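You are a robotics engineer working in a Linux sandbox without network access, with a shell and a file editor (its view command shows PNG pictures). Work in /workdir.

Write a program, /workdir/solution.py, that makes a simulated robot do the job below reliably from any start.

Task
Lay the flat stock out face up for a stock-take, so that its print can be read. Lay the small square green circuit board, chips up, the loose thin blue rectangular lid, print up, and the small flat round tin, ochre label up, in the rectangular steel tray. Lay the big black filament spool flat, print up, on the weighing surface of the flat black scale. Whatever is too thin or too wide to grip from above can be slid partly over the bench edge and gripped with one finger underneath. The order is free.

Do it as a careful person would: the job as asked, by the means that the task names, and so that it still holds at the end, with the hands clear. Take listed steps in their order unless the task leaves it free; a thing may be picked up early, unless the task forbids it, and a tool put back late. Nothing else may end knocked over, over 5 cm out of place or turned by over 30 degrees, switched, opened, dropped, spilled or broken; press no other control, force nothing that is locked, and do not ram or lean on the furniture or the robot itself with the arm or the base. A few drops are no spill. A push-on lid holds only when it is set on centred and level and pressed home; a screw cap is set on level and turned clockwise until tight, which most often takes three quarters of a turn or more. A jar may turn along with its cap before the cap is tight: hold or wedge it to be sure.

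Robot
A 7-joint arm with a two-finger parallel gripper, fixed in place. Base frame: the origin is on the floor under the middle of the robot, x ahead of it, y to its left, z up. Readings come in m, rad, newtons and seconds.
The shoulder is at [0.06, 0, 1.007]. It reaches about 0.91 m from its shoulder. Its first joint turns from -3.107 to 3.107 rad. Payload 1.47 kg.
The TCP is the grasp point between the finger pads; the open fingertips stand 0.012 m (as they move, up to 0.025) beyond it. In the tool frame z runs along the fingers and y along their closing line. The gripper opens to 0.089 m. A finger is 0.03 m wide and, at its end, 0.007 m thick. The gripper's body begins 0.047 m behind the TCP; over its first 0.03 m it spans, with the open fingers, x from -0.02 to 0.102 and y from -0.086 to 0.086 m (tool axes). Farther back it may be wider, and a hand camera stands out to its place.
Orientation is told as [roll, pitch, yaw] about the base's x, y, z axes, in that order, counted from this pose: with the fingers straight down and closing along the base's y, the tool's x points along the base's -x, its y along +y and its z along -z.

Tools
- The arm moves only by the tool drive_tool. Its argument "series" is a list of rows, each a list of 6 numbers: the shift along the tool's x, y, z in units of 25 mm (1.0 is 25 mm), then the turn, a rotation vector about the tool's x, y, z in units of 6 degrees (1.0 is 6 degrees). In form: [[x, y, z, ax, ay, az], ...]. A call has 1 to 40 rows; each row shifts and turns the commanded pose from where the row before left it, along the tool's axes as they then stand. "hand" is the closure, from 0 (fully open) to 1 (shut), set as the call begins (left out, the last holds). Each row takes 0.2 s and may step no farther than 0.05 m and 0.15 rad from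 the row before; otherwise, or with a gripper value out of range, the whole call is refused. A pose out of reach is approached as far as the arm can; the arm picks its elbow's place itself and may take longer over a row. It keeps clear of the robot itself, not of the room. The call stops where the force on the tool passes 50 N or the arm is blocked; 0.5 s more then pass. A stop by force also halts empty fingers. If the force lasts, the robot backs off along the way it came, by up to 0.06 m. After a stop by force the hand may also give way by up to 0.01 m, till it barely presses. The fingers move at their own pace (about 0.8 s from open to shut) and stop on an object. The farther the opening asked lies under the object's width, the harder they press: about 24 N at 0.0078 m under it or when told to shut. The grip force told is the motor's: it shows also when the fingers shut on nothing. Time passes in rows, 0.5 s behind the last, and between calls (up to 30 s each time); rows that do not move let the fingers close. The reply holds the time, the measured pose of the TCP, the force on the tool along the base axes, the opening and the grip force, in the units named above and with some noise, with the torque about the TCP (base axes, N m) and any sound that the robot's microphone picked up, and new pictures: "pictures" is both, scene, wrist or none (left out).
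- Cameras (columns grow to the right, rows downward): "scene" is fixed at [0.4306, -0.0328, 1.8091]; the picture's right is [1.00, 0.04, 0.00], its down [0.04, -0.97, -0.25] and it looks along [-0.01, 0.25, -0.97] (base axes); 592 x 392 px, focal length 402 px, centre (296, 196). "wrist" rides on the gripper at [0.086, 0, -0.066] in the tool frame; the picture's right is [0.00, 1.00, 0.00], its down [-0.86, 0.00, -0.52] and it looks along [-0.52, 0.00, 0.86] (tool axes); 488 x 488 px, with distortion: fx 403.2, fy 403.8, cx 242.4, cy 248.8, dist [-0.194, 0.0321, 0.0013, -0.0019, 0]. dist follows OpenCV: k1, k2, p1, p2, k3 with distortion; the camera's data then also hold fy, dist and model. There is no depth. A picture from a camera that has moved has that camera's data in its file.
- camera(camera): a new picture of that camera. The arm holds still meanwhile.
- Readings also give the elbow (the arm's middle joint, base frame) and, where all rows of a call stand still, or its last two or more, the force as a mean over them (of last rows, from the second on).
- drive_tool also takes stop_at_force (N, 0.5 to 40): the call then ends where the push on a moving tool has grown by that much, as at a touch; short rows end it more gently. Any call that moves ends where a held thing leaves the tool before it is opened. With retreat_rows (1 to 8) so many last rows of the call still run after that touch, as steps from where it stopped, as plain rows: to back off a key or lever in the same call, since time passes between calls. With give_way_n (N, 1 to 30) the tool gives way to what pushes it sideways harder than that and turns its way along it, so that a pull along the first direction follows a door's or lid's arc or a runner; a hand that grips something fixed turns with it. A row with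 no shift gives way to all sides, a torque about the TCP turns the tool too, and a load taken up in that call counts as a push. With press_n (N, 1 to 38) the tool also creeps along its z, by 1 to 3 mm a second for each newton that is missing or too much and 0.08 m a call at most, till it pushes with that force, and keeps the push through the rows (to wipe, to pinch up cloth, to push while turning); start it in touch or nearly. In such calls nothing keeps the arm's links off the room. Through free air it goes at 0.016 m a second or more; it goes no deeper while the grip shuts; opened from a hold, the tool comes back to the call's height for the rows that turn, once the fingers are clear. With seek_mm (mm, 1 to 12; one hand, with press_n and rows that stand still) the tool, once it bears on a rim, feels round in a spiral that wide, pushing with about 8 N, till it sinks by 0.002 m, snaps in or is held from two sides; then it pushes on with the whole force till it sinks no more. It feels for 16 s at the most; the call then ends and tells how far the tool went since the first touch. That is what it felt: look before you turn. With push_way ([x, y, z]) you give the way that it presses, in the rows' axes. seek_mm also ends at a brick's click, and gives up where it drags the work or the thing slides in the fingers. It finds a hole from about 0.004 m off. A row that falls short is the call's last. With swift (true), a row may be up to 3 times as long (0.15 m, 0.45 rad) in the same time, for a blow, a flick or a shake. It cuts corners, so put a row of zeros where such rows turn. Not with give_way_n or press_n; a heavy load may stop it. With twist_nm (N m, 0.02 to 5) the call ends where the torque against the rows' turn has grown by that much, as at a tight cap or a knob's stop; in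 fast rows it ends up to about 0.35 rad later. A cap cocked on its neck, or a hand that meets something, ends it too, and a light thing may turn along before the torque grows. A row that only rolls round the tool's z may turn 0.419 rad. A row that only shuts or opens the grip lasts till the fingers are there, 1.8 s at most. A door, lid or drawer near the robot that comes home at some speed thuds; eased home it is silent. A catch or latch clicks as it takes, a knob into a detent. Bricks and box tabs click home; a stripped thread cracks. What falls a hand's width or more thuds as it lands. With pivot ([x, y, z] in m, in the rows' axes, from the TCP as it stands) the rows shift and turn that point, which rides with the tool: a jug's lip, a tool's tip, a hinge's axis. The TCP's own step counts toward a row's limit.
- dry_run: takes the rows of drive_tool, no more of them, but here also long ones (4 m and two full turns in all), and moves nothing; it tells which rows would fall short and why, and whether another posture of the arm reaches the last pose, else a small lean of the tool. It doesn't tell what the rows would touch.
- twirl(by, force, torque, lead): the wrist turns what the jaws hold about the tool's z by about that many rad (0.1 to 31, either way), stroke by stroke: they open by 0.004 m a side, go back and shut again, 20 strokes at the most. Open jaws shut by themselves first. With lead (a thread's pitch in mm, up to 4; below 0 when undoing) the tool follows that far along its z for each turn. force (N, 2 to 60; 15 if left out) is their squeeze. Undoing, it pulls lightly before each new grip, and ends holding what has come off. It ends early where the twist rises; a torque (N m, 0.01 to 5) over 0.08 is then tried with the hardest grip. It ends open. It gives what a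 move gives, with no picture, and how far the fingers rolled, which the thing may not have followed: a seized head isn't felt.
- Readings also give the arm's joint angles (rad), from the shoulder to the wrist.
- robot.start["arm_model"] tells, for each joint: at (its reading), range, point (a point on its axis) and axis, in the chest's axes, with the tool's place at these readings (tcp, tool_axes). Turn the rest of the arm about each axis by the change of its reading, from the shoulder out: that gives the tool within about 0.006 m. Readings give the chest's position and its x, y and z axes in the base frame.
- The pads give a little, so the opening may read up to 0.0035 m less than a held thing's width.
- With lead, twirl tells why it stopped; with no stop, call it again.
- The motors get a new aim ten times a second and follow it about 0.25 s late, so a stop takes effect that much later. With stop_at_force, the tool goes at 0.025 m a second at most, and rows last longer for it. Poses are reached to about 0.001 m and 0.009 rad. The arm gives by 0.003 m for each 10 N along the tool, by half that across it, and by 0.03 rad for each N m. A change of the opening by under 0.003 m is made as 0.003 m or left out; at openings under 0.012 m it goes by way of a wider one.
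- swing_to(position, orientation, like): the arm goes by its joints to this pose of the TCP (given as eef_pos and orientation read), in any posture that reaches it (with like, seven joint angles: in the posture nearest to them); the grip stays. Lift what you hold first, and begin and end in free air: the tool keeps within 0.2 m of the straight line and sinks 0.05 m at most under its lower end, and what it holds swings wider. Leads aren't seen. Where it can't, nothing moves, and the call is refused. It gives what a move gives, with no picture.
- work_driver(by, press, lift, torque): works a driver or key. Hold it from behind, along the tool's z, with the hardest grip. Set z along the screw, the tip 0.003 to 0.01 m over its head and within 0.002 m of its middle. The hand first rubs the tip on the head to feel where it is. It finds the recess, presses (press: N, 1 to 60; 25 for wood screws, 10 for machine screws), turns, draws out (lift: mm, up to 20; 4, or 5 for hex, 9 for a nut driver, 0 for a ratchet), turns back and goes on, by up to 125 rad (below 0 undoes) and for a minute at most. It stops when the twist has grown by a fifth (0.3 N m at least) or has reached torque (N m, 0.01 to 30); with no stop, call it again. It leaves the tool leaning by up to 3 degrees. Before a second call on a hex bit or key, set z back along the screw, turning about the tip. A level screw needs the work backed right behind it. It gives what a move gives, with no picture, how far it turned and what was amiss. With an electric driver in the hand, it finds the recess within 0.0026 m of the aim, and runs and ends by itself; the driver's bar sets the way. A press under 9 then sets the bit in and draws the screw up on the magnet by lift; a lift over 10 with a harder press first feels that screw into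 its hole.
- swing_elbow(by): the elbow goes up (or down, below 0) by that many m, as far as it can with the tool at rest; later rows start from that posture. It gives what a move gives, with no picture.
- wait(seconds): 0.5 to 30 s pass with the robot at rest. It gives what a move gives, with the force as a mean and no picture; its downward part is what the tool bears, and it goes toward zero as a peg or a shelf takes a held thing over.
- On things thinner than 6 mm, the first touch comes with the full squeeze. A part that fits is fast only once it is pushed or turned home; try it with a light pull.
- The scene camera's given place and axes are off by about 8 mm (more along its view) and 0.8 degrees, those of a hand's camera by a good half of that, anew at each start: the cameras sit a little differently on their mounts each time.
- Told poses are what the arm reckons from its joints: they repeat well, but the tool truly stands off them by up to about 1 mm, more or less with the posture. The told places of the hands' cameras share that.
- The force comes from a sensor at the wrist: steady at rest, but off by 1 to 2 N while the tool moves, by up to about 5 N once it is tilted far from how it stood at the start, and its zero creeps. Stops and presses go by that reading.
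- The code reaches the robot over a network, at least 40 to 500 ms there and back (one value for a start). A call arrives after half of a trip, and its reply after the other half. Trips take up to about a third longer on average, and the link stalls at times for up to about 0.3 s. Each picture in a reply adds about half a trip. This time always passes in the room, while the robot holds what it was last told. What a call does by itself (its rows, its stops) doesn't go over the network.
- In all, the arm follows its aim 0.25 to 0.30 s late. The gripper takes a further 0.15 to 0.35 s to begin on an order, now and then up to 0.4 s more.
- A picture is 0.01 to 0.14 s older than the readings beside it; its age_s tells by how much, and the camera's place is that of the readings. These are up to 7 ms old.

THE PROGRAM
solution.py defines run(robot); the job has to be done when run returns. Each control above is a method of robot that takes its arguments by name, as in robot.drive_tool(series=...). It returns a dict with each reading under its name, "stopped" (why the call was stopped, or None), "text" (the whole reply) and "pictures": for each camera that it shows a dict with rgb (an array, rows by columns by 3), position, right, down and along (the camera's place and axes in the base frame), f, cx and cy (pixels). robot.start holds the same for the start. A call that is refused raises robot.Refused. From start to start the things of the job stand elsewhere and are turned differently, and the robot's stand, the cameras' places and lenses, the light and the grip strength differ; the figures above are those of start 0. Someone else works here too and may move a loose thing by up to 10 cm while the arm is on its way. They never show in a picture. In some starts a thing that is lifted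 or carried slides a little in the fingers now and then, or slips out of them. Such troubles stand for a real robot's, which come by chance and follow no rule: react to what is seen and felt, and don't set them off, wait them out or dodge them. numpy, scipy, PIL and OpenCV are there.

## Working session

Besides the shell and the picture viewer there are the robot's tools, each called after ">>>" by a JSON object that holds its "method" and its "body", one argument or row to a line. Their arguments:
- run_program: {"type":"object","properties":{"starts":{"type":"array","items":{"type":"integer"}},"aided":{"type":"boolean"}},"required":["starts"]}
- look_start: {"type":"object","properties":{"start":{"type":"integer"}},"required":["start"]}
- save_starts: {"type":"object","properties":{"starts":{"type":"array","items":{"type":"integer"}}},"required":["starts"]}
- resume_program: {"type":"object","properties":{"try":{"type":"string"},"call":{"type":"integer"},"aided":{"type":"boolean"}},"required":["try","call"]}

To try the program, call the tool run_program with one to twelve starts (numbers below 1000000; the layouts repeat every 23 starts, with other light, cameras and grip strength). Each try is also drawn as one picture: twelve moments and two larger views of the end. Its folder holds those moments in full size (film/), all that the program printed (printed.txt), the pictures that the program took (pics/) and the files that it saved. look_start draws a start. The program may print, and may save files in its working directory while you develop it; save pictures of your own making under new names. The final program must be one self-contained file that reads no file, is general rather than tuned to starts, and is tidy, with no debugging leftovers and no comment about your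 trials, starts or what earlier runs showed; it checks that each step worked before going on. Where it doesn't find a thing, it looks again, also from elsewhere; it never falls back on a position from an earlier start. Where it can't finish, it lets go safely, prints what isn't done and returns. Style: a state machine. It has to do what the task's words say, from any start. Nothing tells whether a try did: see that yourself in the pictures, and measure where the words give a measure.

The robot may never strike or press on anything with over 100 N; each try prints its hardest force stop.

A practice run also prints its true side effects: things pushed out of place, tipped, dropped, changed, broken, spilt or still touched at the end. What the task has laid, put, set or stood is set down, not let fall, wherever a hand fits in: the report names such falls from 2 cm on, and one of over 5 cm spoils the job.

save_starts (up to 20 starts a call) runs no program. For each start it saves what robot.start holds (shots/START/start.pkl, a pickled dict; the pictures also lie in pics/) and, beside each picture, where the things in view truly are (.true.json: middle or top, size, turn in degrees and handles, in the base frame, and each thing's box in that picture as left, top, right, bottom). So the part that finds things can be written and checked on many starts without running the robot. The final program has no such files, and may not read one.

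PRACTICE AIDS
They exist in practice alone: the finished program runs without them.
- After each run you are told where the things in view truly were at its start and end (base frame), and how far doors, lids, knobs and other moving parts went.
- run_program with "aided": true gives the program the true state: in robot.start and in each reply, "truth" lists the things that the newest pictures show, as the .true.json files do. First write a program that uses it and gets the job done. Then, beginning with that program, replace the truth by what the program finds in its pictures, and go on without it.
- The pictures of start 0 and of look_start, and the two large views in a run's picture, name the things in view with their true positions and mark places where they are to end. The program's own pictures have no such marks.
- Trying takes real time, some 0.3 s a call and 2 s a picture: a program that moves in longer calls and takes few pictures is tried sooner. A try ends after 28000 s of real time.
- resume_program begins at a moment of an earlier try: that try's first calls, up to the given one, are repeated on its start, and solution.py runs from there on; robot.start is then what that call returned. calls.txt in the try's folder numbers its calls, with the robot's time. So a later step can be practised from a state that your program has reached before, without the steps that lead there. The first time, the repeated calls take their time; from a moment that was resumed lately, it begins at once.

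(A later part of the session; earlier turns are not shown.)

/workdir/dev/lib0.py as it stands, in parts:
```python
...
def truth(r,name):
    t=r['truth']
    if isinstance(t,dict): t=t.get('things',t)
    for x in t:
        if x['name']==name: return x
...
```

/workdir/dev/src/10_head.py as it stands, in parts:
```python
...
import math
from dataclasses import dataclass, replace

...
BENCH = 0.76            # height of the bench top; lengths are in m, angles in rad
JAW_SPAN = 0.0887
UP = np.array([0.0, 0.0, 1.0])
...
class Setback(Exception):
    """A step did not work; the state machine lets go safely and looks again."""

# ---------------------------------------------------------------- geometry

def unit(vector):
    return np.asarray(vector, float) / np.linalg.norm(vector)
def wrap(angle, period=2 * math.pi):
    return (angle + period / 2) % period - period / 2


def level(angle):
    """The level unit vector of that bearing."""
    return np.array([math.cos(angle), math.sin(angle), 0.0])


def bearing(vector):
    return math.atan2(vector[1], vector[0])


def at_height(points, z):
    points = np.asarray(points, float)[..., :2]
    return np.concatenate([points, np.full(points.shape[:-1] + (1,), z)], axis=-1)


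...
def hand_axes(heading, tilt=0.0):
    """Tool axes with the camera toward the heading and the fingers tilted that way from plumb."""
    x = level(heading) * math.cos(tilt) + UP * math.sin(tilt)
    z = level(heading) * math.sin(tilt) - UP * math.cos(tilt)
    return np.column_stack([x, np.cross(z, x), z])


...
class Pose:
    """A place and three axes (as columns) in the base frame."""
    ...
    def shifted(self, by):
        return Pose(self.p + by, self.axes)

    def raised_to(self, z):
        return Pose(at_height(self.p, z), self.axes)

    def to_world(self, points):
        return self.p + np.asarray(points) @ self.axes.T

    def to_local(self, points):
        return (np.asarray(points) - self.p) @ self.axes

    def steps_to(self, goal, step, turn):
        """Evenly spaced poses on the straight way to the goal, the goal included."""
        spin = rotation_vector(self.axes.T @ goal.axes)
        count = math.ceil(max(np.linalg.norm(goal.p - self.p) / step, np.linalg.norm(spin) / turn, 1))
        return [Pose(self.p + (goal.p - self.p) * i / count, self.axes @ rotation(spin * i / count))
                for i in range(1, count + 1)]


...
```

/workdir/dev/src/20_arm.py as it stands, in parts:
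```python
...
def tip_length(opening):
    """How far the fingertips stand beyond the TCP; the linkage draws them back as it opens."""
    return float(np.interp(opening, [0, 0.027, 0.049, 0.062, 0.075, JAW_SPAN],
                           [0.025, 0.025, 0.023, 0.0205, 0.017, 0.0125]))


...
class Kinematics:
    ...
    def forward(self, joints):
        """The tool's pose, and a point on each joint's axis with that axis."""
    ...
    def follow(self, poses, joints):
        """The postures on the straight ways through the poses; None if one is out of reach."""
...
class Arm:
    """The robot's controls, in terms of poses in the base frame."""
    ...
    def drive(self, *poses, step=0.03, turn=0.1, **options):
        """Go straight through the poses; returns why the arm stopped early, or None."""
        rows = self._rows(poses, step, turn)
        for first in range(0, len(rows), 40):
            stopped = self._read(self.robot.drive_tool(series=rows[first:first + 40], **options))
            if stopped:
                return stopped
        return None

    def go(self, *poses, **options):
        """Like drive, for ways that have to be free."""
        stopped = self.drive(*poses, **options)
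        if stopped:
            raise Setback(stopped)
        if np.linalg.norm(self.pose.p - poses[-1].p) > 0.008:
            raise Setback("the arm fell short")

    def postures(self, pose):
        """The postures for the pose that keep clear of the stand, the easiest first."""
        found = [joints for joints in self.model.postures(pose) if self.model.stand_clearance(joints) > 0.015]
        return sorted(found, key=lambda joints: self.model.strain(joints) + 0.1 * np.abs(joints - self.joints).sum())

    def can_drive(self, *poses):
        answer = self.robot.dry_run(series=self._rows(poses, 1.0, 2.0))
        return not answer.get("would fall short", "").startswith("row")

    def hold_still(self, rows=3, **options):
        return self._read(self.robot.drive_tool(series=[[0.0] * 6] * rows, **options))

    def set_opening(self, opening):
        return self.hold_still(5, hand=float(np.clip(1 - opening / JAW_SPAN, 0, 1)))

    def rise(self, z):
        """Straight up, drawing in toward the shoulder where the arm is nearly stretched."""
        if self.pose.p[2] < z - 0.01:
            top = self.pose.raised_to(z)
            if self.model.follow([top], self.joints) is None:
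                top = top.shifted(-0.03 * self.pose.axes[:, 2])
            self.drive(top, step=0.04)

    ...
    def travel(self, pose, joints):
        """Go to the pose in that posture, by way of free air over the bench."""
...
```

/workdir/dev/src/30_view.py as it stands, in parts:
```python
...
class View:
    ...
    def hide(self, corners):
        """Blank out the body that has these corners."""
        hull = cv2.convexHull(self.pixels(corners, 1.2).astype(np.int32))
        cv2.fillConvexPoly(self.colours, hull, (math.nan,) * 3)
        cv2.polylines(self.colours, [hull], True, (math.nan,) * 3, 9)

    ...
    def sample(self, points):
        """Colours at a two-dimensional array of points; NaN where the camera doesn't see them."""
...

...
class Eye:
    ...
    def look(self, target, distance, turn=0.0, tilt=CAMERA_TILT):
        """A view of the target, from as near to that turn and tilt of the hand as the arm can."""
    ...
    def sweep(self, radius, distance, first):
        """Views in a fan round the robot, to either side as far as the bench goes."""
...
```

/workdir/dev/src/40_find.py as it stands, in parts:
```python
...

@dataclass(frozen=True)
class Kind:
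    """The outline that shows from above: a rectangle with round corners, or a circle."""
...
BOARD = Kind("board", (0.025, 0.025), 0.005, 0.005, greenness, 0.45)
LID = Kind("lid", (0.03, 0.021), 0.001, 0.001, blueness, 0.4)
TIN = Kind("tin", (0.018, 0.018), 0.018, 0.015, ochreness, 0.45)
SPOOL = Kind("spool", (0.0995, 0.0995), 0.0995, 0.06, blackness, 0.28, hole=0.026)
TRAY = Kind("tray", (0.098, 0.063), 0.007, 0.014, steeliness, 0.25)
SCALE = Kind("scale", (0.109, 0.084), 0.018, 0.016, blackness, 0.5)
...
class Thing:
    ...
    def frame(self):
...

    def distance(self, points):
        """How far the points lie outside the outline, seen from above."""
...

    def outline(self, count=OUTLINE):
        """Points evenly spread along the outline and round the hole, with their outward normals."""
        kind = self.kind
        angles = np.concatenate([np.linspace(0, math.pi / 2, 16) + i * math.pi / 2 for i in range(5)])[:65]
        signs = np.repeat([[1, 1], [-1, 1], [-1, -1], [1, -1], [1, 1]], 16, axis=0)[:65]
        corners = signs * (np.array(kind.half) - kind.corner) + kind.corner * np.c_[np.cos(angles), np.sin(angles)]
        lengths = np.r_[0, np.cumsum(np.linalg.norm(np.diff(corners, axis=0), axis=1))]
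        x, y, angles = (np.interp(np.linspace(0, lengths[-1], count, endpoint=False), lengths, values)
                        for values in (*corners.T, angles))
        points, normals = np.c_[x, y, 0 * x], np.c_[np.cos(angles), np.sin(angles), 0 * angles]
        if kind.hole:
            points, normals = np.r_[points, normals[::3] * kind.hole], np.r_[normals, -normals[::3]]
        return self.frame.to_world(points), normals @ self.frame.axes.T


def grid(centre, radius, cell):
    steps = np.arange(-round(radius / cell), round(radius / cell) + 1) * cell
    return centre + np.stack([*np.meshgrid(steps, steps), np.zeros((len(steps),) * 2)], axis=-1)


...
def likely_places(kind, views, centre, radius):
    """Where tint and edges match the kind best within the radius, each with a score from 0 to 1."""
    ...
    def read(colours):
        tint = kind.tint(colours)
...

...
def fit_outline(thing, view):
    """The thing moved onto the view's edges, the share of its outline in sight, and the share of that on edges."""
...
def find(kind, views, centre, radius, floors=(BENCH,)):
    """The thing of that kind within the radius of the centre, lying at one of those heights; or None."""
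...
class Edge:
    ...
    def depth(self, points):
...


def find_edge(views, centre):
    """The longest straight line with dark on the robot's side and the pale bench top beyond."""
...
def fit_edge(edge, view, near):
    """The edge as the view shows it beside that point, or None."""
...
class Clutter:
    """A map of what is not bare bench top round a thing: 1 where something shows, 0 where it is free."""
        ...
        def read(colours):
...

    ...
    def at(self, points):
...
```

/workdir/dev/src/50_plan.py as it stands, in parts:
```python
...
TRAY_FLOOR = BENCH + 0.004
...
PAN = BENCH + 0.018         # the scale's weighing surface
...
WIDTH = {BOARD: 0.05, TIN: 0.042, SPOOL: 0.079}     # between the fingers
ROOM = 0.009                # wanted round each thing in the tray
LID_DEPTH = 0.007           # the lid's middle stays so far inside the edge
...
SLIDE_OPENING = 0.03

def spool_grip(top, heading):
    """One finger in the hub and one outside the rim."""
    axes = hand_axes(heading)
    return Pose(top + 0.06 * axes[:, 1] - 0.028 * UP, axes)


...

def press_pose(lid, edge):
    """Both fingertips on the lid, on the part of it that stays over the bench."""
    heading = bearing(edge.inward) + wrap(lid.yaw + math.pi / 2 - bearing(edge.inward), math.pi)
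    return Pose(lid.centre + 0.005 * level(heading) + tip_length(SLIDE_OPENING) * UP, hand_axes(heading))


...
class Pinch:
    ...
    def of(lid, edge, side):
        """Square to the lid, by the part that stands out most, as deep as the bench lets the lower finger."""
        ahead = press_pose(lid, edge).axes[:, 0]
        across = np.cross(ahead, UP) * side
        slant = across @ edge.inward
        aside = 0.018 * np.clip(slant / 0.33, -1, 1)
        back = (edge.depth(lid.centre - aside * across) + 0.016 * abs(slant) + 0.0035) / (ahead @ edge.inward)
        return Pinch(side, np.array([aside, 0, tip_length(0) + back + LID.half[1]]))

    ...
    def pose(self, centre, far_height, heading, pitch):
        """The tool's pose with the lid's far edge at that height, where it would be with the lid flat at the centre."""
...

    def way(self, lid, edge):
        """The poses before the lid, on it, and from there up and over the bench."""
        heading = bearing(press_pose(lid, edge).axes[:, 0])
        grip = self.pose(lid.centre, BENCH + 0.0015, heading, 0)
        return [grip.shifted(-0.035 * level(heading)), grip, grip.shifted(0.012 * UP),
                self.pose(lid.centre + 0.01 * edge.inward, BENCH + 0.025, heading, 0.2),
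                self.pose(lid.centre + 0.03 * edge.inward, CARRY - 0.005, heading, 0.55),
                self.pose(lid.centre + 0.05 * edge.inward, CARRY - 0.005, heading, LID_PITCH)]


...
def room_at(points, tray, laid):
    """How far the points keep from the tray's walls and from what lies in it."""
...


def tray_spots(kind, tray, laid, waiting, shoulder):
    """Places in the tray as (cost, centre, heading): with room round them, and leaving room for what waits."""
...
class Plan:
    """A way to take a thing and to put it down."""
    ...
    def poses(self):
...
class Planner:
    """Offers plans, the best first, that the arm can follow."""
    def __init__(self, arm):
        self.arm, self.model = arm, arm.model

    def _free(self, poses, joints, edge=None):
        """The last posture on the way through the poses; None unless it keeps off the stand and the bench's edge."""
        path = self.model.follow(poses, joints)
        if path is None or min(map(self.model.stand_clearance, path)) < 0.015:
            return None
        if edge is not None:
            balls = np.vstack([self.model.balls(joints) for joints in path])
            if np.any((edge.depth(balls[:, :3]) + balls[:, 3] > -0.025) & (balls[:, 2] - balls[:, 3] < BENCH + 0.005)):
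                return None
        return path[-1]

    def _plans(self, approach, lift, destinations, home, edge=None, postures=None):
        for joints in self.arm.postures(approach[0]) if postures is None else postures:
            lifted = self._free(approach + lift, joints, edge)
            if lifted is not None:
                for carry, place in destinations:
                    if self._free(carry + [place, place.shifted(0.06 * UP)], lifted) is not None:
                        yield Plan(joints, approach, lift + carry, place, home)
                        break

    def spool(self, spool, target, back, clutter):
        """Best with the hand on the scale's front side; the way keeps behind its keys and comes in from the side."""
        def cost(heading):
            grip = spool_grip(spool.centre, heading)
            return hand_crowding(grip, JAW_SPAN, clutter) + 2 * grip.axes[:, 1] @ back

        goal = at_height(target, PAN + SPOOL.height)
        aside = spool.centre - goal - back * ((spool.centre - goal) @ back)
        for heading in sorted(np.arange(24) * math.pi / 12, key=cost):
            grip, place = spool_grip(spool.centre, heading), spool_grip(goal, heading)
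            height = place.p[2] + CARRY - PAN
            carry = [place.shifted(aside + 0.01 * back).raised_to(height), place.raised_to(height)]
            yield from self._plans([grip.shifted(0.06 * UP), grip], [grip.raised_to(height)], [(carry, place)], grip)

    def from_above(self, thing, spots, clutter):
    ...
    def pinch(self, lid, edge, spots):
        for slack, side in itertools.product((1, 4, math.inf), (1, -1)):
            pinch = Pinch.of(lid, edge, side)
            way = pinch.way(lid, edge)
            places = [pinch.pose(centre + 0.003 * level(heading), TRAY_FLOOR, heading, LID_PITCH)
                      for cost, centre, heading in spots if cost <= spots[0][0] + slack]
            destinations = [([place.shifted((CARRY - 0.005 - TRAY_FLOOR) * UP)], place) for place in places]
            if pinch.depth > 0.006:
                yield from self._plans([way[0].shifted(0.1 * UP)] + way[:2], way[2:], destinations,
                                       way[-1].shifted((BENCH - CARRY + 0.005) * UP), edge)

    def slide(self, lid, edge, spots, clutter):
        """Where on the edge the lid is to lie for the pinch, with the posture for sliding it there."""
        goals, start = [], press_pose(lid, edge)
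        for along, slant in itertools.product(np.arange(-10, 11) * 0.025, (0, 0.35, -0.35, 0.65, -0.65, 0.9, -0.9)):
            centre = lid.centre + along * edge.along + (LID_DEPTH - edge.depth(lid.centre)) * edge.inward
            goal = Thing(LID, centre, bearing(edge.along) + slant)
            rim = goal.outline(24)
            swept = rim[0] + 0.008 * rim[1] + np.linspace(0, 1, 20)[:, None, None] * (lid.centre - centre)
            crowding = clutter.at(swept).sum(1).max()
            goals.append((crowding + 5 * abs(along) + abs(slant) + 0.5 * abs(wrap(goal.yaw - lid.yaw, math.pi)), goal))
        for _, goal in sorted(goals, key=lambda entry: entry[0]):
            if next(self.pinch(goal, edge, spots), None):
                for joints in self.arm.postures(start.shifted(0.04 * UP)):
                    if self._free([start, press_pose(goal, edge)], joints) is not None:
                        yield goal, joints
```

```bash
cd /workdir/dev; python - <<'EOF'
s=open('src/10_head.py').read()
s=s.replace('''

# ---------------------------------------------------------------- geometry''','''

class Lost(Setback):
    """A thing is not where it was; the whole bench has to be searched."""


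# ---------------------------------------------------------------- geometry''')
s=s.replace('''    def steps_to(self''','''    def carried(self, before, after):
        """Where this pose gets to if it moves along with a frame that goes from before to after."""
        return Pose(after.to_world(before.to_local(self.p)), after.axes @ before.axes.T @ self.axes)

    def steps_to(self''')
s=s.replace("from dataclasses import dataclass, replace","from dataclasses import dataclass, replace")
open('src/10_head.py','w').write(s)

s=open('src/20_arm.py').read()
s=s.replace('''    def postures(self, pose):
        """The postures for''','''    def feel_to(self, pose, force, step=0.003):
        """Go toward the pose till the hand touches something; returns how far it still is from the pose."""
        gap = math.inf
        for _ in range(3):      # a stop well short of the pose counts once it has come twice
            stopped, before = self.drive(pose, step=step, stop_at_force=force), gap
            if stopped and "left the tool" in stopped:
                raise Lost(stopped)
            gap = float(np.linalg.norm(self.pose.p - pose.p))
            if not stopped or gap < 0.008 or before - gap < 0.002:
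                break
        return gap

    def postures(self, pose):
        """The postures for''')
s=s.replace('''        if stopped:
            raise Setback(stopped)
        if np.linalg''','''        if stopped:
            raise (Lost if "left the tool" in stopped else Setback)(stopped)
        if np.linalg''')
open('src/20_arm.py','w').write(s)

s=open('src/40_find.py').read()
s=s.replace('''def grid(centre''','''    def corners(self):
        """Points round its top and its foot."""
        top = self.outline(24)[0][:24]
        return np.r_[top, top - self.kind.height * UP]


def grid(centre''').replace("self.frame.axes.T\n\n\n    def corners","self.frame.axes.T\n\n    def corners")
s=s.replace('''@dataclass(frozen=True)
class Edge''','''def confirm(thing, view):
    """The thing where the view shows it, if that is about where it was; else None."""
    fitted, seen, matched = fit_outline(thing, view)
    return fitted if seen > 0.15 and matched > 0.6 and np.linalg.norm(fitted.centre - thing.centre) < 0.012 else None


def has_moved(thing, view):
    """Whether a good part of its outline would be in sight, and is not there."""
    fitted, seen, matched = fit_outline(thing, view)
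    return seen > 0.2 and (matched < 0.35 or np.linalg.norm(fitted.centre - thing.centre) > 0.008)


def facing_back(scale, view):
    """The scale with its yaw pointing away from the pale display."""
    ends = [np.nanmean(np.r_[0.3, view.sample(scale.frame.to_world(grid(np.array([x, 0, 0]), 0.012, 0.003))).ravel()])
            for x in (-0.086, 0.086)]
    return replace(scale, yaw=scale.yaw + math.pi * (ends[1] > ends[0]))


@dataclass(frozen=True)
class Edge''')
open('src/40_find.py','w').write(s)

s=open('src/50_plan.py').read()
s=s.replace('''        self.arm, self.model = arm, arm.model

    def _free(self, poses, joints, edge=None):
        """The last posture on the way through the poses; None unless it keeps off the stand and the bench's edge."""
        path = self.model.follow(poses, joints)
        if path is None or min(map(self.model.stand_clearance, path)) < 0.015:
            return None
        if edge is not None:
            balls = np.vstack([self.model.balls(joints) for joints in path])
            if np.any((edge.depth(balls[:, :3]) + balls[:, 3] > -0.025) & (balls[:, 2] - balls[:, 3] < BENCH + 0.005)):
                return None
        return path[-1]
''','''        self.arm, self.model = arm, arm.model
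        self.tall = None        # the spool, while other things are moved

    def _free(self, poses, joints, edge=None):
        """The last posture on the way through the poses; None unless it keeps off the stand, the edge and the spool."""
        path = self.model.follow(poses, joints)
        if path is None or min(map(self.model.stand_clearance, path)) < 0.015:
            return None
        balls = np.vstack([self.model.balls(joints) for joints in path])
        if edge and np.any((edge.depth(balls[:, :3]) + balls[:, 3] > -0.025) & (balls[:, 2] - balls[:, 3] < BENCH)):
            return None
        balls = np.vstack([balls] + [[*self.model.forward(joints)[0].p, 0.05] for joints in path])
        if self.tall and np.any(np.hypot(np.maximum(self.tall.distance(balls[:, :3]), 0),
                                         np.maximum(balls[:, 2] - self.tall.centre[2], 0)) < balls[:, 3] + 0.008):
            return None
        return path[-1]
''')
s=s.replace("edge=None, postures=None):\n        for joints in self.arm.postures(approach[0]) if postures is None else postures:","edge=None):\n        for joints in self.arm.postures(approach[0]):")
s=s.replace("[way[0].shifted(0.1 * UP)]","[way[0].shifted(0.06 * UP)]")
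s=s.replace('''    def spool(self, spool, target, back, clutter):
        """Best with the hand on the scale's front side; the way keeps behind its keys and comes in from the side."""
        def cost''','''    def spool(self, spool, scale, clutter):
        """Best with the hand on the scale's front side; the way keeps behind its keys and comes in from the side."""
        def cost''').replace('''        goal = at_height(target, PAN + SPOOL.height)
''','''        goal, back = spool_place(scale), level(scale.yaw)
''').replace('''def spool_grip(''','''def spool_place(scale):
    """The top of the spool on the weighing surface, which lies behind the display and the key."""
    return at_height(scale.centre + 0.021 * level(scale.yaw), PAN + SPOOL.height)


def spool_grip(''')
s=s.replace('''def press_pose(lid, edge):
    """Both fingertips on the lid, on the part of it that stays over the bench."""
    heading = bearing(edge.inward) + wrap(lid.yaw + math.pi / 2 - bearing(edge.inward), math.pi)
    return Pose(lid.centre + 0.005 * level(heading) + tip_length(SLIDE_OPENING) * UP, hand_axes(heading))
''','''def lid_heading(lid, toward):
    """The bearing across the lid that is nearest to that direction."""
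    return bearing(toward) + wrap(lid.yaw + math.pi / 2 - bearing(toward), math.pi)


def press_pose(lid, heading, tilt=0.0):
    """Both fingertips on the lid, on the part of it that stays over the bench."""
    axes = hand_axes(heading, tilt)
    return Pose(lid.centre - axes @ [-0.015 if tilt else -0.005, 0, tip_length(SLIDE_OPENING)], axes)
''')
s=s.replace("ahead = press_pose(lid, edge).axes[:, 0]","ahead = level(lid_heading(lid, edge.inward))").replace("heading = bearing(press_pose(lid, edge).axes[:, 0])","heading = lid_heading(lid, edge.inward)")
i=s.index('    def slide(self')
s=s[:i]+'''    def _slides(self, lid, goal, headings, tilts):
        goal = replace(goal, yaw=lid.yaw + wrap(goal.yaw - lid.yaw, math.pi))
        for tilt, heading in itertools.product(tilts, headings):
            press = press_pose(lid, heading, tilt)
            above, end = press.shifted(0.04 * UP), press.carried(lid.frame, goal.frame)
            for joints in self.arm.postures(above):
                if self._free([press, end, end.shifted(0.05 * UP)], joints) is not None:
                    yield Plan(joints, [above, press], [], end, press)

    def slide_to_edge(self, lid, edge, spots, clutter):
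        """To a place on the edge, and a slant to it, at which the level hand can come at the lid."""
        goals, heading = [], lid_heading(lid, edge.inward)
        for along, slant in itertools.product(np.arange(-12, 13) * 0.025, (0, 0.35, -0.35, 0.65, -0.65, 0.9, -0.9)):
            centre = lid.centre + along * edge.along + (LID_DEPTH - edge.depth(lid.centre)) * edge.inward
            goal = Thing(LID, centre, bearing(edge.along) + slant)
            rim, outward = goal.outline(24)
            swept = rim + 0.008 * outward + np.linspace(0, 1, 20)[:, None, None] * (lid.centre - centre)
            turn = abs(wrap(goal.yaw - lid.yaw, math.pi))
            goals.append((clutter.at(swept).sum(1).max() + 5 * abs(along) + abs(slant) + 0.5 * turn, goal))
        for _, goal in sorted(goals, key=lambda entry: entry[0]):
            if next(self.pinch(goal, edge, spots), None):
                yield from self._slides(lid, goal, [heading], [0.0])

    def slide_in_tray(self, lid, tray, laid):
        """Off the tray's wall and the other things, by the shortest way."""
        shifts = grid(np.zeros(3), 0.05, 0.002).reshape(-1, 3)
        room = np.minimum(room_at(lid.outline(24)[0] + shifts[:, None], tray, laid).min(1), ROOM)
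        goal = replace(lid, centre=lid.centre + shifts[np.argmax(room - 0.05 * np.linalg.norm(shifts, axis=1))])
        outward = bearing(lid.centre - self.model.shoulder)
        headings = sorted(lid.yaw + np.arange(4) * math.pi / 2, key=lambda heading: abs(wrap(heading - outward)))
        return self._slides(lid, goal, headings[:2], [0.0, 0.5, 0.8])


'''
open('src/50_plan.py','w').write(s)
EOF
cat > src/60_job.py <<'EOF'
# ---------------------------------------------------------------- the job

GOES_TO = {SPOOL: SCALE, LID: TRAY, BOARD: TRAY, TIN: TRAY}     # in the order of work
FLAT_STOCK = (LID, BOARD, TIN)
SPOOL_FLOORS = (BENCH, (BENCH + PAN) / 2, PAN)                  # beside, half on or on the scale
SWEEPS = ((0.56, 0.55, 0.0), (0.68, 0.45, 0.3), (0.42, 0.5, -0.3))
ATTEMPTS = 6


class Job:
    """The state machine. Each state is a method that returns the next state; a Setback leads to recover."""

    def __init__(self, robot):
        self.arm = Arm(robot)
        self.eye = Eye(self.arm)
        self.planner = Planner(self.arm)
        self.sweeps = itertools.cycle(SWEEPS)
        self.things = {}        # by kind, as last seen
        self.edge = None
        self.done = set()       # the kinds that were seen in their places
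        self.checked = set()    # the places that were looked at since the last move of a thing
        self.attempts = dict.fromkeys(GOES_TO, 0)
        self.kind = SPOOL       # being worked on
        self.plan = None
        self.holding = False
        self.setback = None

    def run(self):
        state = self.survey
        while state:
            try:
                state = state()
            except (Setback, self.arm.robot.Refused) as setback:
                print(f"{self.kind.name}, {state.__name__}: {setback}")
                self.setback, state = setback, self.recover

    # ---- states: looking and choosing

    def survey(self):
        """Search the bench, from other places each time, for all that is not known to be in place."""
        views = self.eye.sweep(*next(self.sweeps))
        foot = at_height(self.arm.model.shoulder, BENCH)
        self.edge = find_edge(views, foot) or self.edge
        for kind in (*GOES_TO, SCALE, TRAY):
            if kind not in self.done and not (kind is SCALE and SPOOL in self.done):
                thing = find(kind, views, foot, 0.95, SPOOL_FLOORS if kind is SPOOL else (BENCH,))
                if thing:
                    self.things[kind] = thing
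        return self.choose

    def choose(self):
        """Go on with the first thing that waits; end when both places have been seen as they are left."""
        checks = {SCALE: self.check_scale, TRAY: self.check_tray}
        waiting = [kind for kind in GOES_TO if kind not in self.done and self.attempts[kind] < ATTEMPTS]
        unchecked = [kind for kind in GOES_TO if kind in self.done and GOES_TO[kind] not in self.checked]
        if not waiting + unchecked:
            return self.finish
        self.kind = min(waiting, key=lambda kind: self.attempts[kind] // 3) if waiting else unchecked[0]
        if GOES_TO[self.kind] not in self.checked:
            return checks[GOES_TO[self.kind]]
        self.checked.clear()
        self.planner.tall = None if self.kind is SPOOL else self.things.get(SPOOL)
        return {SPOOL: self.take_spool, LID: self.slide_lid}.get(self.kind, self.take_from_above)

    def check_scale(self):
        self.done.discard(SPOOL)
        scale = self.known(SCALE)
        view = self.eye.look(scale.centre, 0.4)
        spool = find(SPOOL, [view], scale.centre, 0.2, SPOOL_FLOORS)
        if spool:
            self.things[SPOOL] = spool
            view.hide(spool.corners())
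        scale = confirm(scale, view) or find(SCALE, [view], scale.centre, 0.15)
        if not scale:
            raise Lost("the scale is not in sight")
        self.things[SCALE] = scale = facing_back(scale, view)
        if spool and np.linalg.norm((spool.centre - spool_place(scale))[:2]) < 0.012:
            self.done.add(SPOOL)
        self.checked.add(SCALE)
        return self.choose

    def check_tray(self):
        self.done -= set(FLAT_STOCK)
        tray, view = self.sight(TRAY, 0.33)
        found = [find(kind, [view], tray.centre, 0.13, (TRAY_FLOOR,)) for kind in FLAT_STOCK]
        for thing in filter(None, found):
            if tray.distance(thing.centre) < 0.02:
                self.things[thing.kind] = thing
                if room_at(thing.outline()[0], tray, self.laid()).min() > -0.002:
                    self.done.add(thing.kind)
        self.checked.add(TRAY)
        return self.choose

    # ---- states: taking

    def take_spool(self):
        spool, view = self.sight(SPOOL, 0.3)
        self.approach(self.planner.spool(spool, self.things[SCALE], Clutter([view], spool, self.edge)), JAW_SPAN)
        return self.grip

    def take_from_above(self):
        thing, view = self.sight(self.kind, 0.27)
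        plans = self.planner.from_above(thing, self.spots(), Clutter([view], thing, self.edge))
        self.approach(plans, WIDTH[self.kind] + 0.013)
        return self.grip

    def grip(self):
        """A last look from just above; then down round the thing, and shut."""
        grip = self.last_look()
        if self.arm.feel_to(grip, 5, step=0.005) > 0.005:
            raise Setback("the fingers met something on the way down")
        self.arm.set_opening(0)
        if abs(self.arm.opening - WIDTH[self.kind]) > 0.005:
            raise Setback("the fingers have not closed on its sides")
        self.holding = True
        self.arm.go(self.arm.pose.raised_to(self.plan.carry[0].p[2]), step=0.01)
        return self.carry

    def slide_lid(self):
        """Slide the lid partly over the bench edge; or, if it is in the tray, off the wall."""
        lid, view = self.sight(LID, 0.48)
        tray = self.things[TRAY]
        if tray.distance(lid.centre) < 0:
            self.approach(self.planner.slide_in_tray(lid, tray, self.laid()), SLIDE_OPENING)
            self.slide(to_edge=False)
            self.attempts[LID] += 1
            return self.check_tray
        if not self.edge:
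            raise Lost("the bench edge is not in sight")
        self.edge = fit_edge(self.edge, view, lid.centre) or self.edge
        self.approach(self.planner.slide_to_edge(lid, self.edge, self.spots(), Clutter([view], lid, self.edge)),
                      SLIDE_OPENING)
        self.slide(to_edge=True)
        return self.pinch_lid

    def pinch_lid(self):
        """Measure the overhang, and take the lid by it with one finger underneath."""
        lid, view = self.sight(LID, 0.24)
        self.edge = fit_edge(self.edge, view, lid.centre) or self.edge
        self.approach(self.planner.pinch(lid, self.edge, self.spots()), 0.02)
        if not find(LID, [self.eye.view()], lid.centre, 0.02):
            raise Setback("it has moved")
        _, before, grip = self.plan.approach
        self.arm.go(before, step=0.015)
        gap = self.arm.feel_to(grip, 4, step=0.004)
        if gap > 0.006:
            raise Setback("the fingers met something on the way in")
        if gap > 0.0015:
            self.arm.go(self.arm.pose.shifted(-0.002 * grip.axes[:, 2]))
        self.arm.set_opening(0)
        if not 0.0005 < self.arm.opening < 0.004:
            raise Setback("the fingers have not closed on it")
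        self.holding = True
        return self.carry

    # ---- states: carrying and laying

    def carry(self):
        """Low over the bench to the place, which must still be there."""
        self.arm.go(*self.plan.carry, step=0.015, turn=0.07)
        if not self.has_hold():
            raise Lost("it has slipped out")
        view = self.eye.view()
        if self.kind is SPOOL:
            view.hide(Thing(SPOOL, self.arm.pose.to_world([0, -0.06, -0.028]), 0.0).corners())
        if has_moved(self.things[GOES_TO[self.kind]], view):
            raise Setback(f"the {GOES_TO[self.kind].name} has moved")
        return self.lay

    def lay(self):
        if self.lower(self.plan.place) > (0.02 if self.kind is SPOOL else 0.008):
            raise Setback("it touches down too high")
        self.let_go()
        self.attempts[self.kind] += 1
        return self.check_scale if self.kind is SPOOL else self.check_tray

    # ---- states: the ways out

    def recover(self):
        """Put back what is held and draw the hand clear."""
        self.attempts[self.kind] += 1
        self.checked.clear()
        steps = [self.put_back, self.let_go] if self.holding and self.has_hold() else [self.draw_back]
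        for step in steps + [lambda: self.arm.rise(Arm.FREE_AIR)]:
            try:
                step()
            except (Setback, self.arm.robot.Refused) as setback:
                print(f"{self.kind.name}, recover: {setback}")
        self.holding = False
        return self.survey if isinstance(self.setback, Lost) else self.choose

    def finish(self):
        self.arm.rise(Arm.FREE_AIR)
        for kind, place in GOES_TO.items():
            print(f"{'done' if kind in self.done else 'NOT DONE'}: the {kind.name} face up in its place, the {place.name}")

    # ---- steps that the states share

    def known(self, kind):
        if kind not in self.things:
            raise Lost(f"the {kind.name} has not been found")
        return self.things[kind]

    def laid(self):
        return [self.things[kind] for kind in FLAT_STOCK if kind in self.done]

    def spots(self):
        waiting = [kind for kind in FLAT_STOCK if kind not in self.done and kind is not self.kind]
        return tray_spots(self.kind, self.things[TRAY], self.laid(), waiting, self.arm.model.shoulder)

    def sight(self, kind, distance):
        """The thing as it shows from that distance, and the view."""
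        centre = self.known(kind).centre
        view = self.eye.look(centre, distance)
        in_tray = kind in FLAT_STOCK and self.things[TRAY].distance(centre) < 0
        thing = find(kind, [view], centre, 0.14, SPOOL_FLOORS if kind is SPOOL else (TRAY_FLOOR if in_tray else BENCH,))
        if not thing:
            raise Lost(f"the {kind.name} is not where it was")
        self.things[kind] = thing
        return thing, view

    def approach(self, plans, opening):
        """Go to the start of the first plan that the arm says it can follow."""
        self.arm.set_opening(opening)
        for self.plan in itertools.islice(plans, 6):
            self.arm.travel(self.plan.approach[0], self.plan.joints)
            if self.arm.can_drive(*self.plan.poses[1:]):
                return
        raise Setback("no way to take it and lay it was found")

    def last_look(self):
        """The plan's grip, corrected by a look from just above; the hand is then right over it."""
        thing = self.things[self.kind]
        seen = confirm(thing, self.eye.view())
        if not seen:
            raise Setback("it has moved")
        self.things[self.kind] = seen = seen if self.kind.period else replace(seen, yaw=thing.yaw)
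        grip = self.plan.approach[-1].carried(thing.frame, seen.frame)
        self.arm.go(grip.raised_to(self.arm.pose.p[2]))
        return grip

    def slide(self, to_edge):
        """Press on the lid and draw it to the plan's place in stages, measuring it between them."""
        goal = self.things[LID].frame.carried(self.plan.approach[-1], self.plan.place)
        press = self.last_look()
        if not 0.001 < self.arm.feel_to(press.shifted(-0.005 * UP), 3) < 0.018:
            raise Setback("the fingertips have not come to rest on it")
        down = {"press_n": 4, "push_way": (-UP @ press.axes).tolist()}
        self.arm.hold_still(4, **down)
        for short in (0.012, 0, 0, 0):
            view = self.eye.view()
            lid = confirm(self.things[LID], view)
            if not lid:
                raise Setback("it does not follow the fingers")
            if to_edge:
                self.edge = fit_edge(self.edge, view, lid.centre) or self.edge
                goal = goal.shifted((LID_DEPTH + short - self.edge.depth(goal.p)) * self.edge.inward)
            if not short and np.linalg.norm(goal.p - lid.centre) < 0.002:
                break
            hand = self.arm.pose
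            stopped = self.arm.drive(hand.carried(lid.frame, goal), step=0.006, turn=0.05, **down)
            moved = lid.frame.carried(hand, self.arm.pose)
            self.things[LID] = Thing(LID, at_height(moved.p, lid.centre[2]), bearing(moved.axes[:, 0]))
            if stopped:
                raise Setback(stopped)
        self.arm.go(self.arm.pose.shifted(0.03 * UP), step=0.006)

    def has_hold(self):
        return self.arm.opening > (0.0005 if self.kind is LID else WIDTH[self.kind] - 0.01)

    def lower(self, place):
        """Down till the held thing rests on something; returns how much higher than planned that is."""
        force = {SPOOL: 7, LID: 2}.get(self.kind, 3)
        if self.arm.feel_to(place.shifted(0.005 * UP), force) < 0.0015:
            self.arm.feel_to(place.shifted(-0.005 * UP), force, step=0.001)
        return self.arm.pose.p[2] - place.p[2]

    def put_back(self):
        home = self.plan.home
        height = max(self.plan.carry[-1].p[2], self.arm.pose.p[2])
        if self.arm.drive(self.arm.pose.raised_to(height), home.raised_to(height), step=0.015, turn=0.07):
            home = self.arm.pose.raised_to(home.p[2])
        self.lower(home)

    def let_go(self):
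        """Open a little and go up; the lid slides down off the lower finger as that draws back."""
        if self.kind is LID:
            self.arm.set_opening(0.013)
            back = self.arm.pose.shifted(-0.016 * level(bearing(self.arm.pose.axes[:, 2])) - 0.003 * UP)
            self.arm.go(back, step=0.003)
            self.arm.go(back.shifted(-0.04 * back.axes[:, 2]), step=0.01)
        else:
            self.arm.set_opening(WIDTH[self.kind] + 0.01)
            self.arm.go(self.arm.pose.shifted((0.025 + self.kind.height) * UP), step=0.01)
        self.holding = False

    def draw_back(self):
        """Free the empty hand where it is low: open, and go back along the fingers."""
        if self.arm.pose.p[2] < BENCH + 0.1:
            if self.kind is not LID or self.arm.opening < 0.01:
                self.arm.set_opening(self.arm.opening + 0.012)
            level_hand = self.arm.pose.axes[2, 2] > -0.3
            self.arm.drive(self.arm.pose.shifted(-0.04 * self.arm.pose.axes[:, 2] if level_hand else 0.05 * UP), step=0.01)


def run(robot):
    Job(robot).run()
EOF
cat > debug.py <<'EOF'


# ======== practice-only logging
import pickle, time, traceback
_NAMES={'power board':BOARD,'steel charging tray':TRAY,'screw box lid':LID,'flux tin':TIN,'black filament spool':SPOOL,'kitchen scale':SCALE}
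class _Spy:
    def __init__(s,robot): s.r=robot; s.start=robot.start; s.Refused=robot.Refused; s.truth={}; s.n=0; s.state=''; s.log=open('log.txt','w'); s.views=[]
    def __getattr__(s,name):
        f=getattr(s.r,name)
        def call(**kw):
            r=f(**kw); s.n+=1
            for t in r.get('truth') or []:
                if t['name'] in _NAMES: s.truth[_NAMES[t['name']]]=t
            k={a:(np.round(b,3).tolist() if a!='camera' else b) for a,b in kw.items() if a not in('series','like','position','orientation')}
            if name=='dry_run': s.log.write(f"{s.n} dry_run {r.get('would fall short')}\n")
            elif name=='camera': s.log.write(f"{s.n} camera view {len(s.views)}\n")
            else:
                t=s.truth.get(s.job.kind)
                s.log.write(f"{s.n} {name[:5]} {len(kw.get('series',[]))} {k} t{r['clock']:.0f} p{r['eef_pos']} w{r['grip_width']} F{r['ft_force']} {(r['stopped'] or '')[:60]} {t and (t['centre'],t['yaw'],t['tilt']) or ''}\n")
            s.log.flush()
            return r
        return call
def run(robot):
    spy=_Spy(robot); job=Job(spy); spy.job=job
    def say(*a): spy.log.write(' '.join(map(str,a))+'\n')
    view0=job.eye.view
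    def view():
        v=view0(); spy.views.append(dict(tag=spy.state,kind=job.kind.name,pic=dict(rgb=v.rgb,position=v.told.p,right=v.told.axes[:,0],down=v.told.axes[:,1],along=v.told.axes[:,2],f=v.focal[0],fy=v.focal[1],cx=v.centre[0],cy=v.centre[1],dist=v.lens),p=v.hand.p,axes=v.hand.axes,w=v.opening,truth=list(spy.truth.values()),things={k.name:(t.centre,t.yaw) for k,t in job.things.items()},edge=job.edge and (job.edge.point,job.edge.inward))); return v
    job.eye.view=view
    def err(th):
        t=spy.truth.get(th.kind)
        return np.round(1000*(th.centre[:2]-t['centre'][:2]),1).tolist() if t else np.round(th.centre,4).tolist()
    g=globals()
    def wrapf(name):
        f=g[name]
        def w(*a,**k):
            r=f(*a,**k)
            if name=='find':
                if r: say('   find',a[0].name,err(r),'z%.3f'%r.centre[2],'sc %.2f'%max([s for _,s in likely_places(a[0],a[1],r.centre,0.006)]+[0]),'seen %.2f m %.2f'%max((fit_outline(r,v)[1:] for v in a[1]),key=lambda f:f[0]*f[1]))
                elif not(spy.state=='check_tray' and a[0] is not TRAY): say('   find',a[0].name,None)
            elif name=='fit_edge': say('   edge',r and '%.4f %.2f lid %.4f'%(r.point@level(round(bearing(r.inward)/(math.pi/4))*math.pi/4),math.degrees(bearing(r.inward)),r.depth(a[2])))
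            else:
                t,s_,m=fit_outline(*a); say('  ',name,t.kind.name,bool(r),err(t),'shift %.1f seen %.2f m %.2f'%(1000*np.linalg.norm(t.centre-a[0].centre),s_,m))
            return r
        g[name]=w
    for n in ('find','confirm','has_moved','fit_edge'):
        g[n]=g.setdefault('_o_'+n,g[n]); wrapf(n)
    def wraps(name):
        f=getattr(job,name)
        def w():
            spy.state=name; say('==',name,job.kind.name)
            try: return f()
            except Setback as e: say('   SETBACK',e); raise
        w.__name__=name; setattr(job,name,w)
    for n in 'survey check_scale check_tray take_spool take_from_above grip slide_lid pinch_lid carry lay recover finish'.split(): wraps(n)
    try: job.run()
    except Exception: traceback.print_exc(); say(traceback.format_exc())
    pickle.dump(dict(views=spy.views,mount=job.eye.mount,bench=job.eye.bench),open('data.pkl','wb'))
EOF
cat > build.sh <<'EOF'
#!/bin/bash
cd /workdir/dev
if [ "$1" = debug ]; then cat src/*.py debug.py > ../solution.py; else cat src/*.py > ../solution.py; fi
python -m py_compile ../solution.py && wc -l ../solution.py
EOF
chmod +x build.sh; ./build.sh debug
```

```text
1405 ../solution.py
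```

>>> {"method": "run_program", "body": {
  "starts": [0],
  "aided": true
}}

```text
start 0: the program ran to its end; ended at 290 s after 140 calls; force stops 1, the hardest at 50 N; side effects: none; picture: runs/012_start0/film.png
truly, at the start (base frame, m): power board middle [0.827, 0.237, 0.765], turned -57.0 degrees; steel charging tray middle [0.658, -0.035, 0.767], turned -45.0 degrees; screw box lid middle [0.516, 0.106, 0.761], turned -45.0 degrees; flux tin middle [0.742, 0.031, 0.767], turned 14.0 degrees; black filament spool middle [0.324, 0.291, 0.79], turned -49.0 degrees; kitchen scale pan top [0.235, 0.497, 0.778], turned -45.0 degrees
truly, at the end (base frame, m): power board middle [0.652, -0.043, 0.769], turned -90.0 degrees; steel charging tray middle [0.658, -0.035, 0.767], turned -45.0 degrees; screw box lid middle [0.708, -0.068, 0.765], turned -120.0 degrees; flux tin middle [0.624, 0.016, 0.771], turned -76.0 degrees; black filament spool middle [0.239, 0.501, 0.808], turned -50.0 degrees; kitchen scale pan top [0.235, 0.497, 0.778], turned -45.0 degrees; flux remover button middle [0.29, 0.651, 0.893], slid to -0.0 (shut 0.0, open 0.003); kitchen scale tare button middle [0.201, 0.385, 0.779], slid to -0.0 (shut 0.0, open 0.002); kitchen scale middle [0.223, 0.484, 0.769], turned -45.0 degrees; flux remover can middle [0.29, 0.651, 0.822], turned -45.0 degrees; sponge middle [0.474, 0.516, 0.776]; wire offcut middle [0.446, 0.643, 0.761], turned 30.0 degrees
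truly, parts that move: flux remover button slides from 0 (shut) to 3 (open) mm: -0 at the start, -0 to -0 on the way, -0 at the end; thrust stand arm key slides from 0 (shut) to 2 (open) mm: -0 at the start, -0 to -0 on the way, -0 at the end; thrust stand throttle dial turns from 0 (shut) to 180 (open) degrees: 0 at the start, 0 to 0 on the way, 0 at the end; checker load key slides from 0 (shut) to 2 (open) mm: -0 at the start, -0 to -0 on the way, -0 at the end; kitchen scale tare button slides from 0 (shut) to 2 (open) mm: -0 at the start, -0 to -0 on the way, -0 at the end; tape drawer slides from 0 (shut) to 320 (open) mm: 0 at the start, 0 to 0 on the way, 0 at the end; spares drawer slides from 0 (shut) to 320 (open) mm: 0 at the start, 0 to 0 on the way, 0 at the end; tool drawer slides from 0 (shut) to 320 (open) mm: 0 at the start, 0 to 0 on the way, 0 at the end
lid, slide_lid: stopped in row 3: the force on the tool passed its limit at 50 N (the readings are from after the stop); the commanded pose is now the measured one
done: the spool face up in its place, the scale
done: the lid face up in its place, the tray
done: the board face up in its place, the tray
done: the tin face up in its place, the tray
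```

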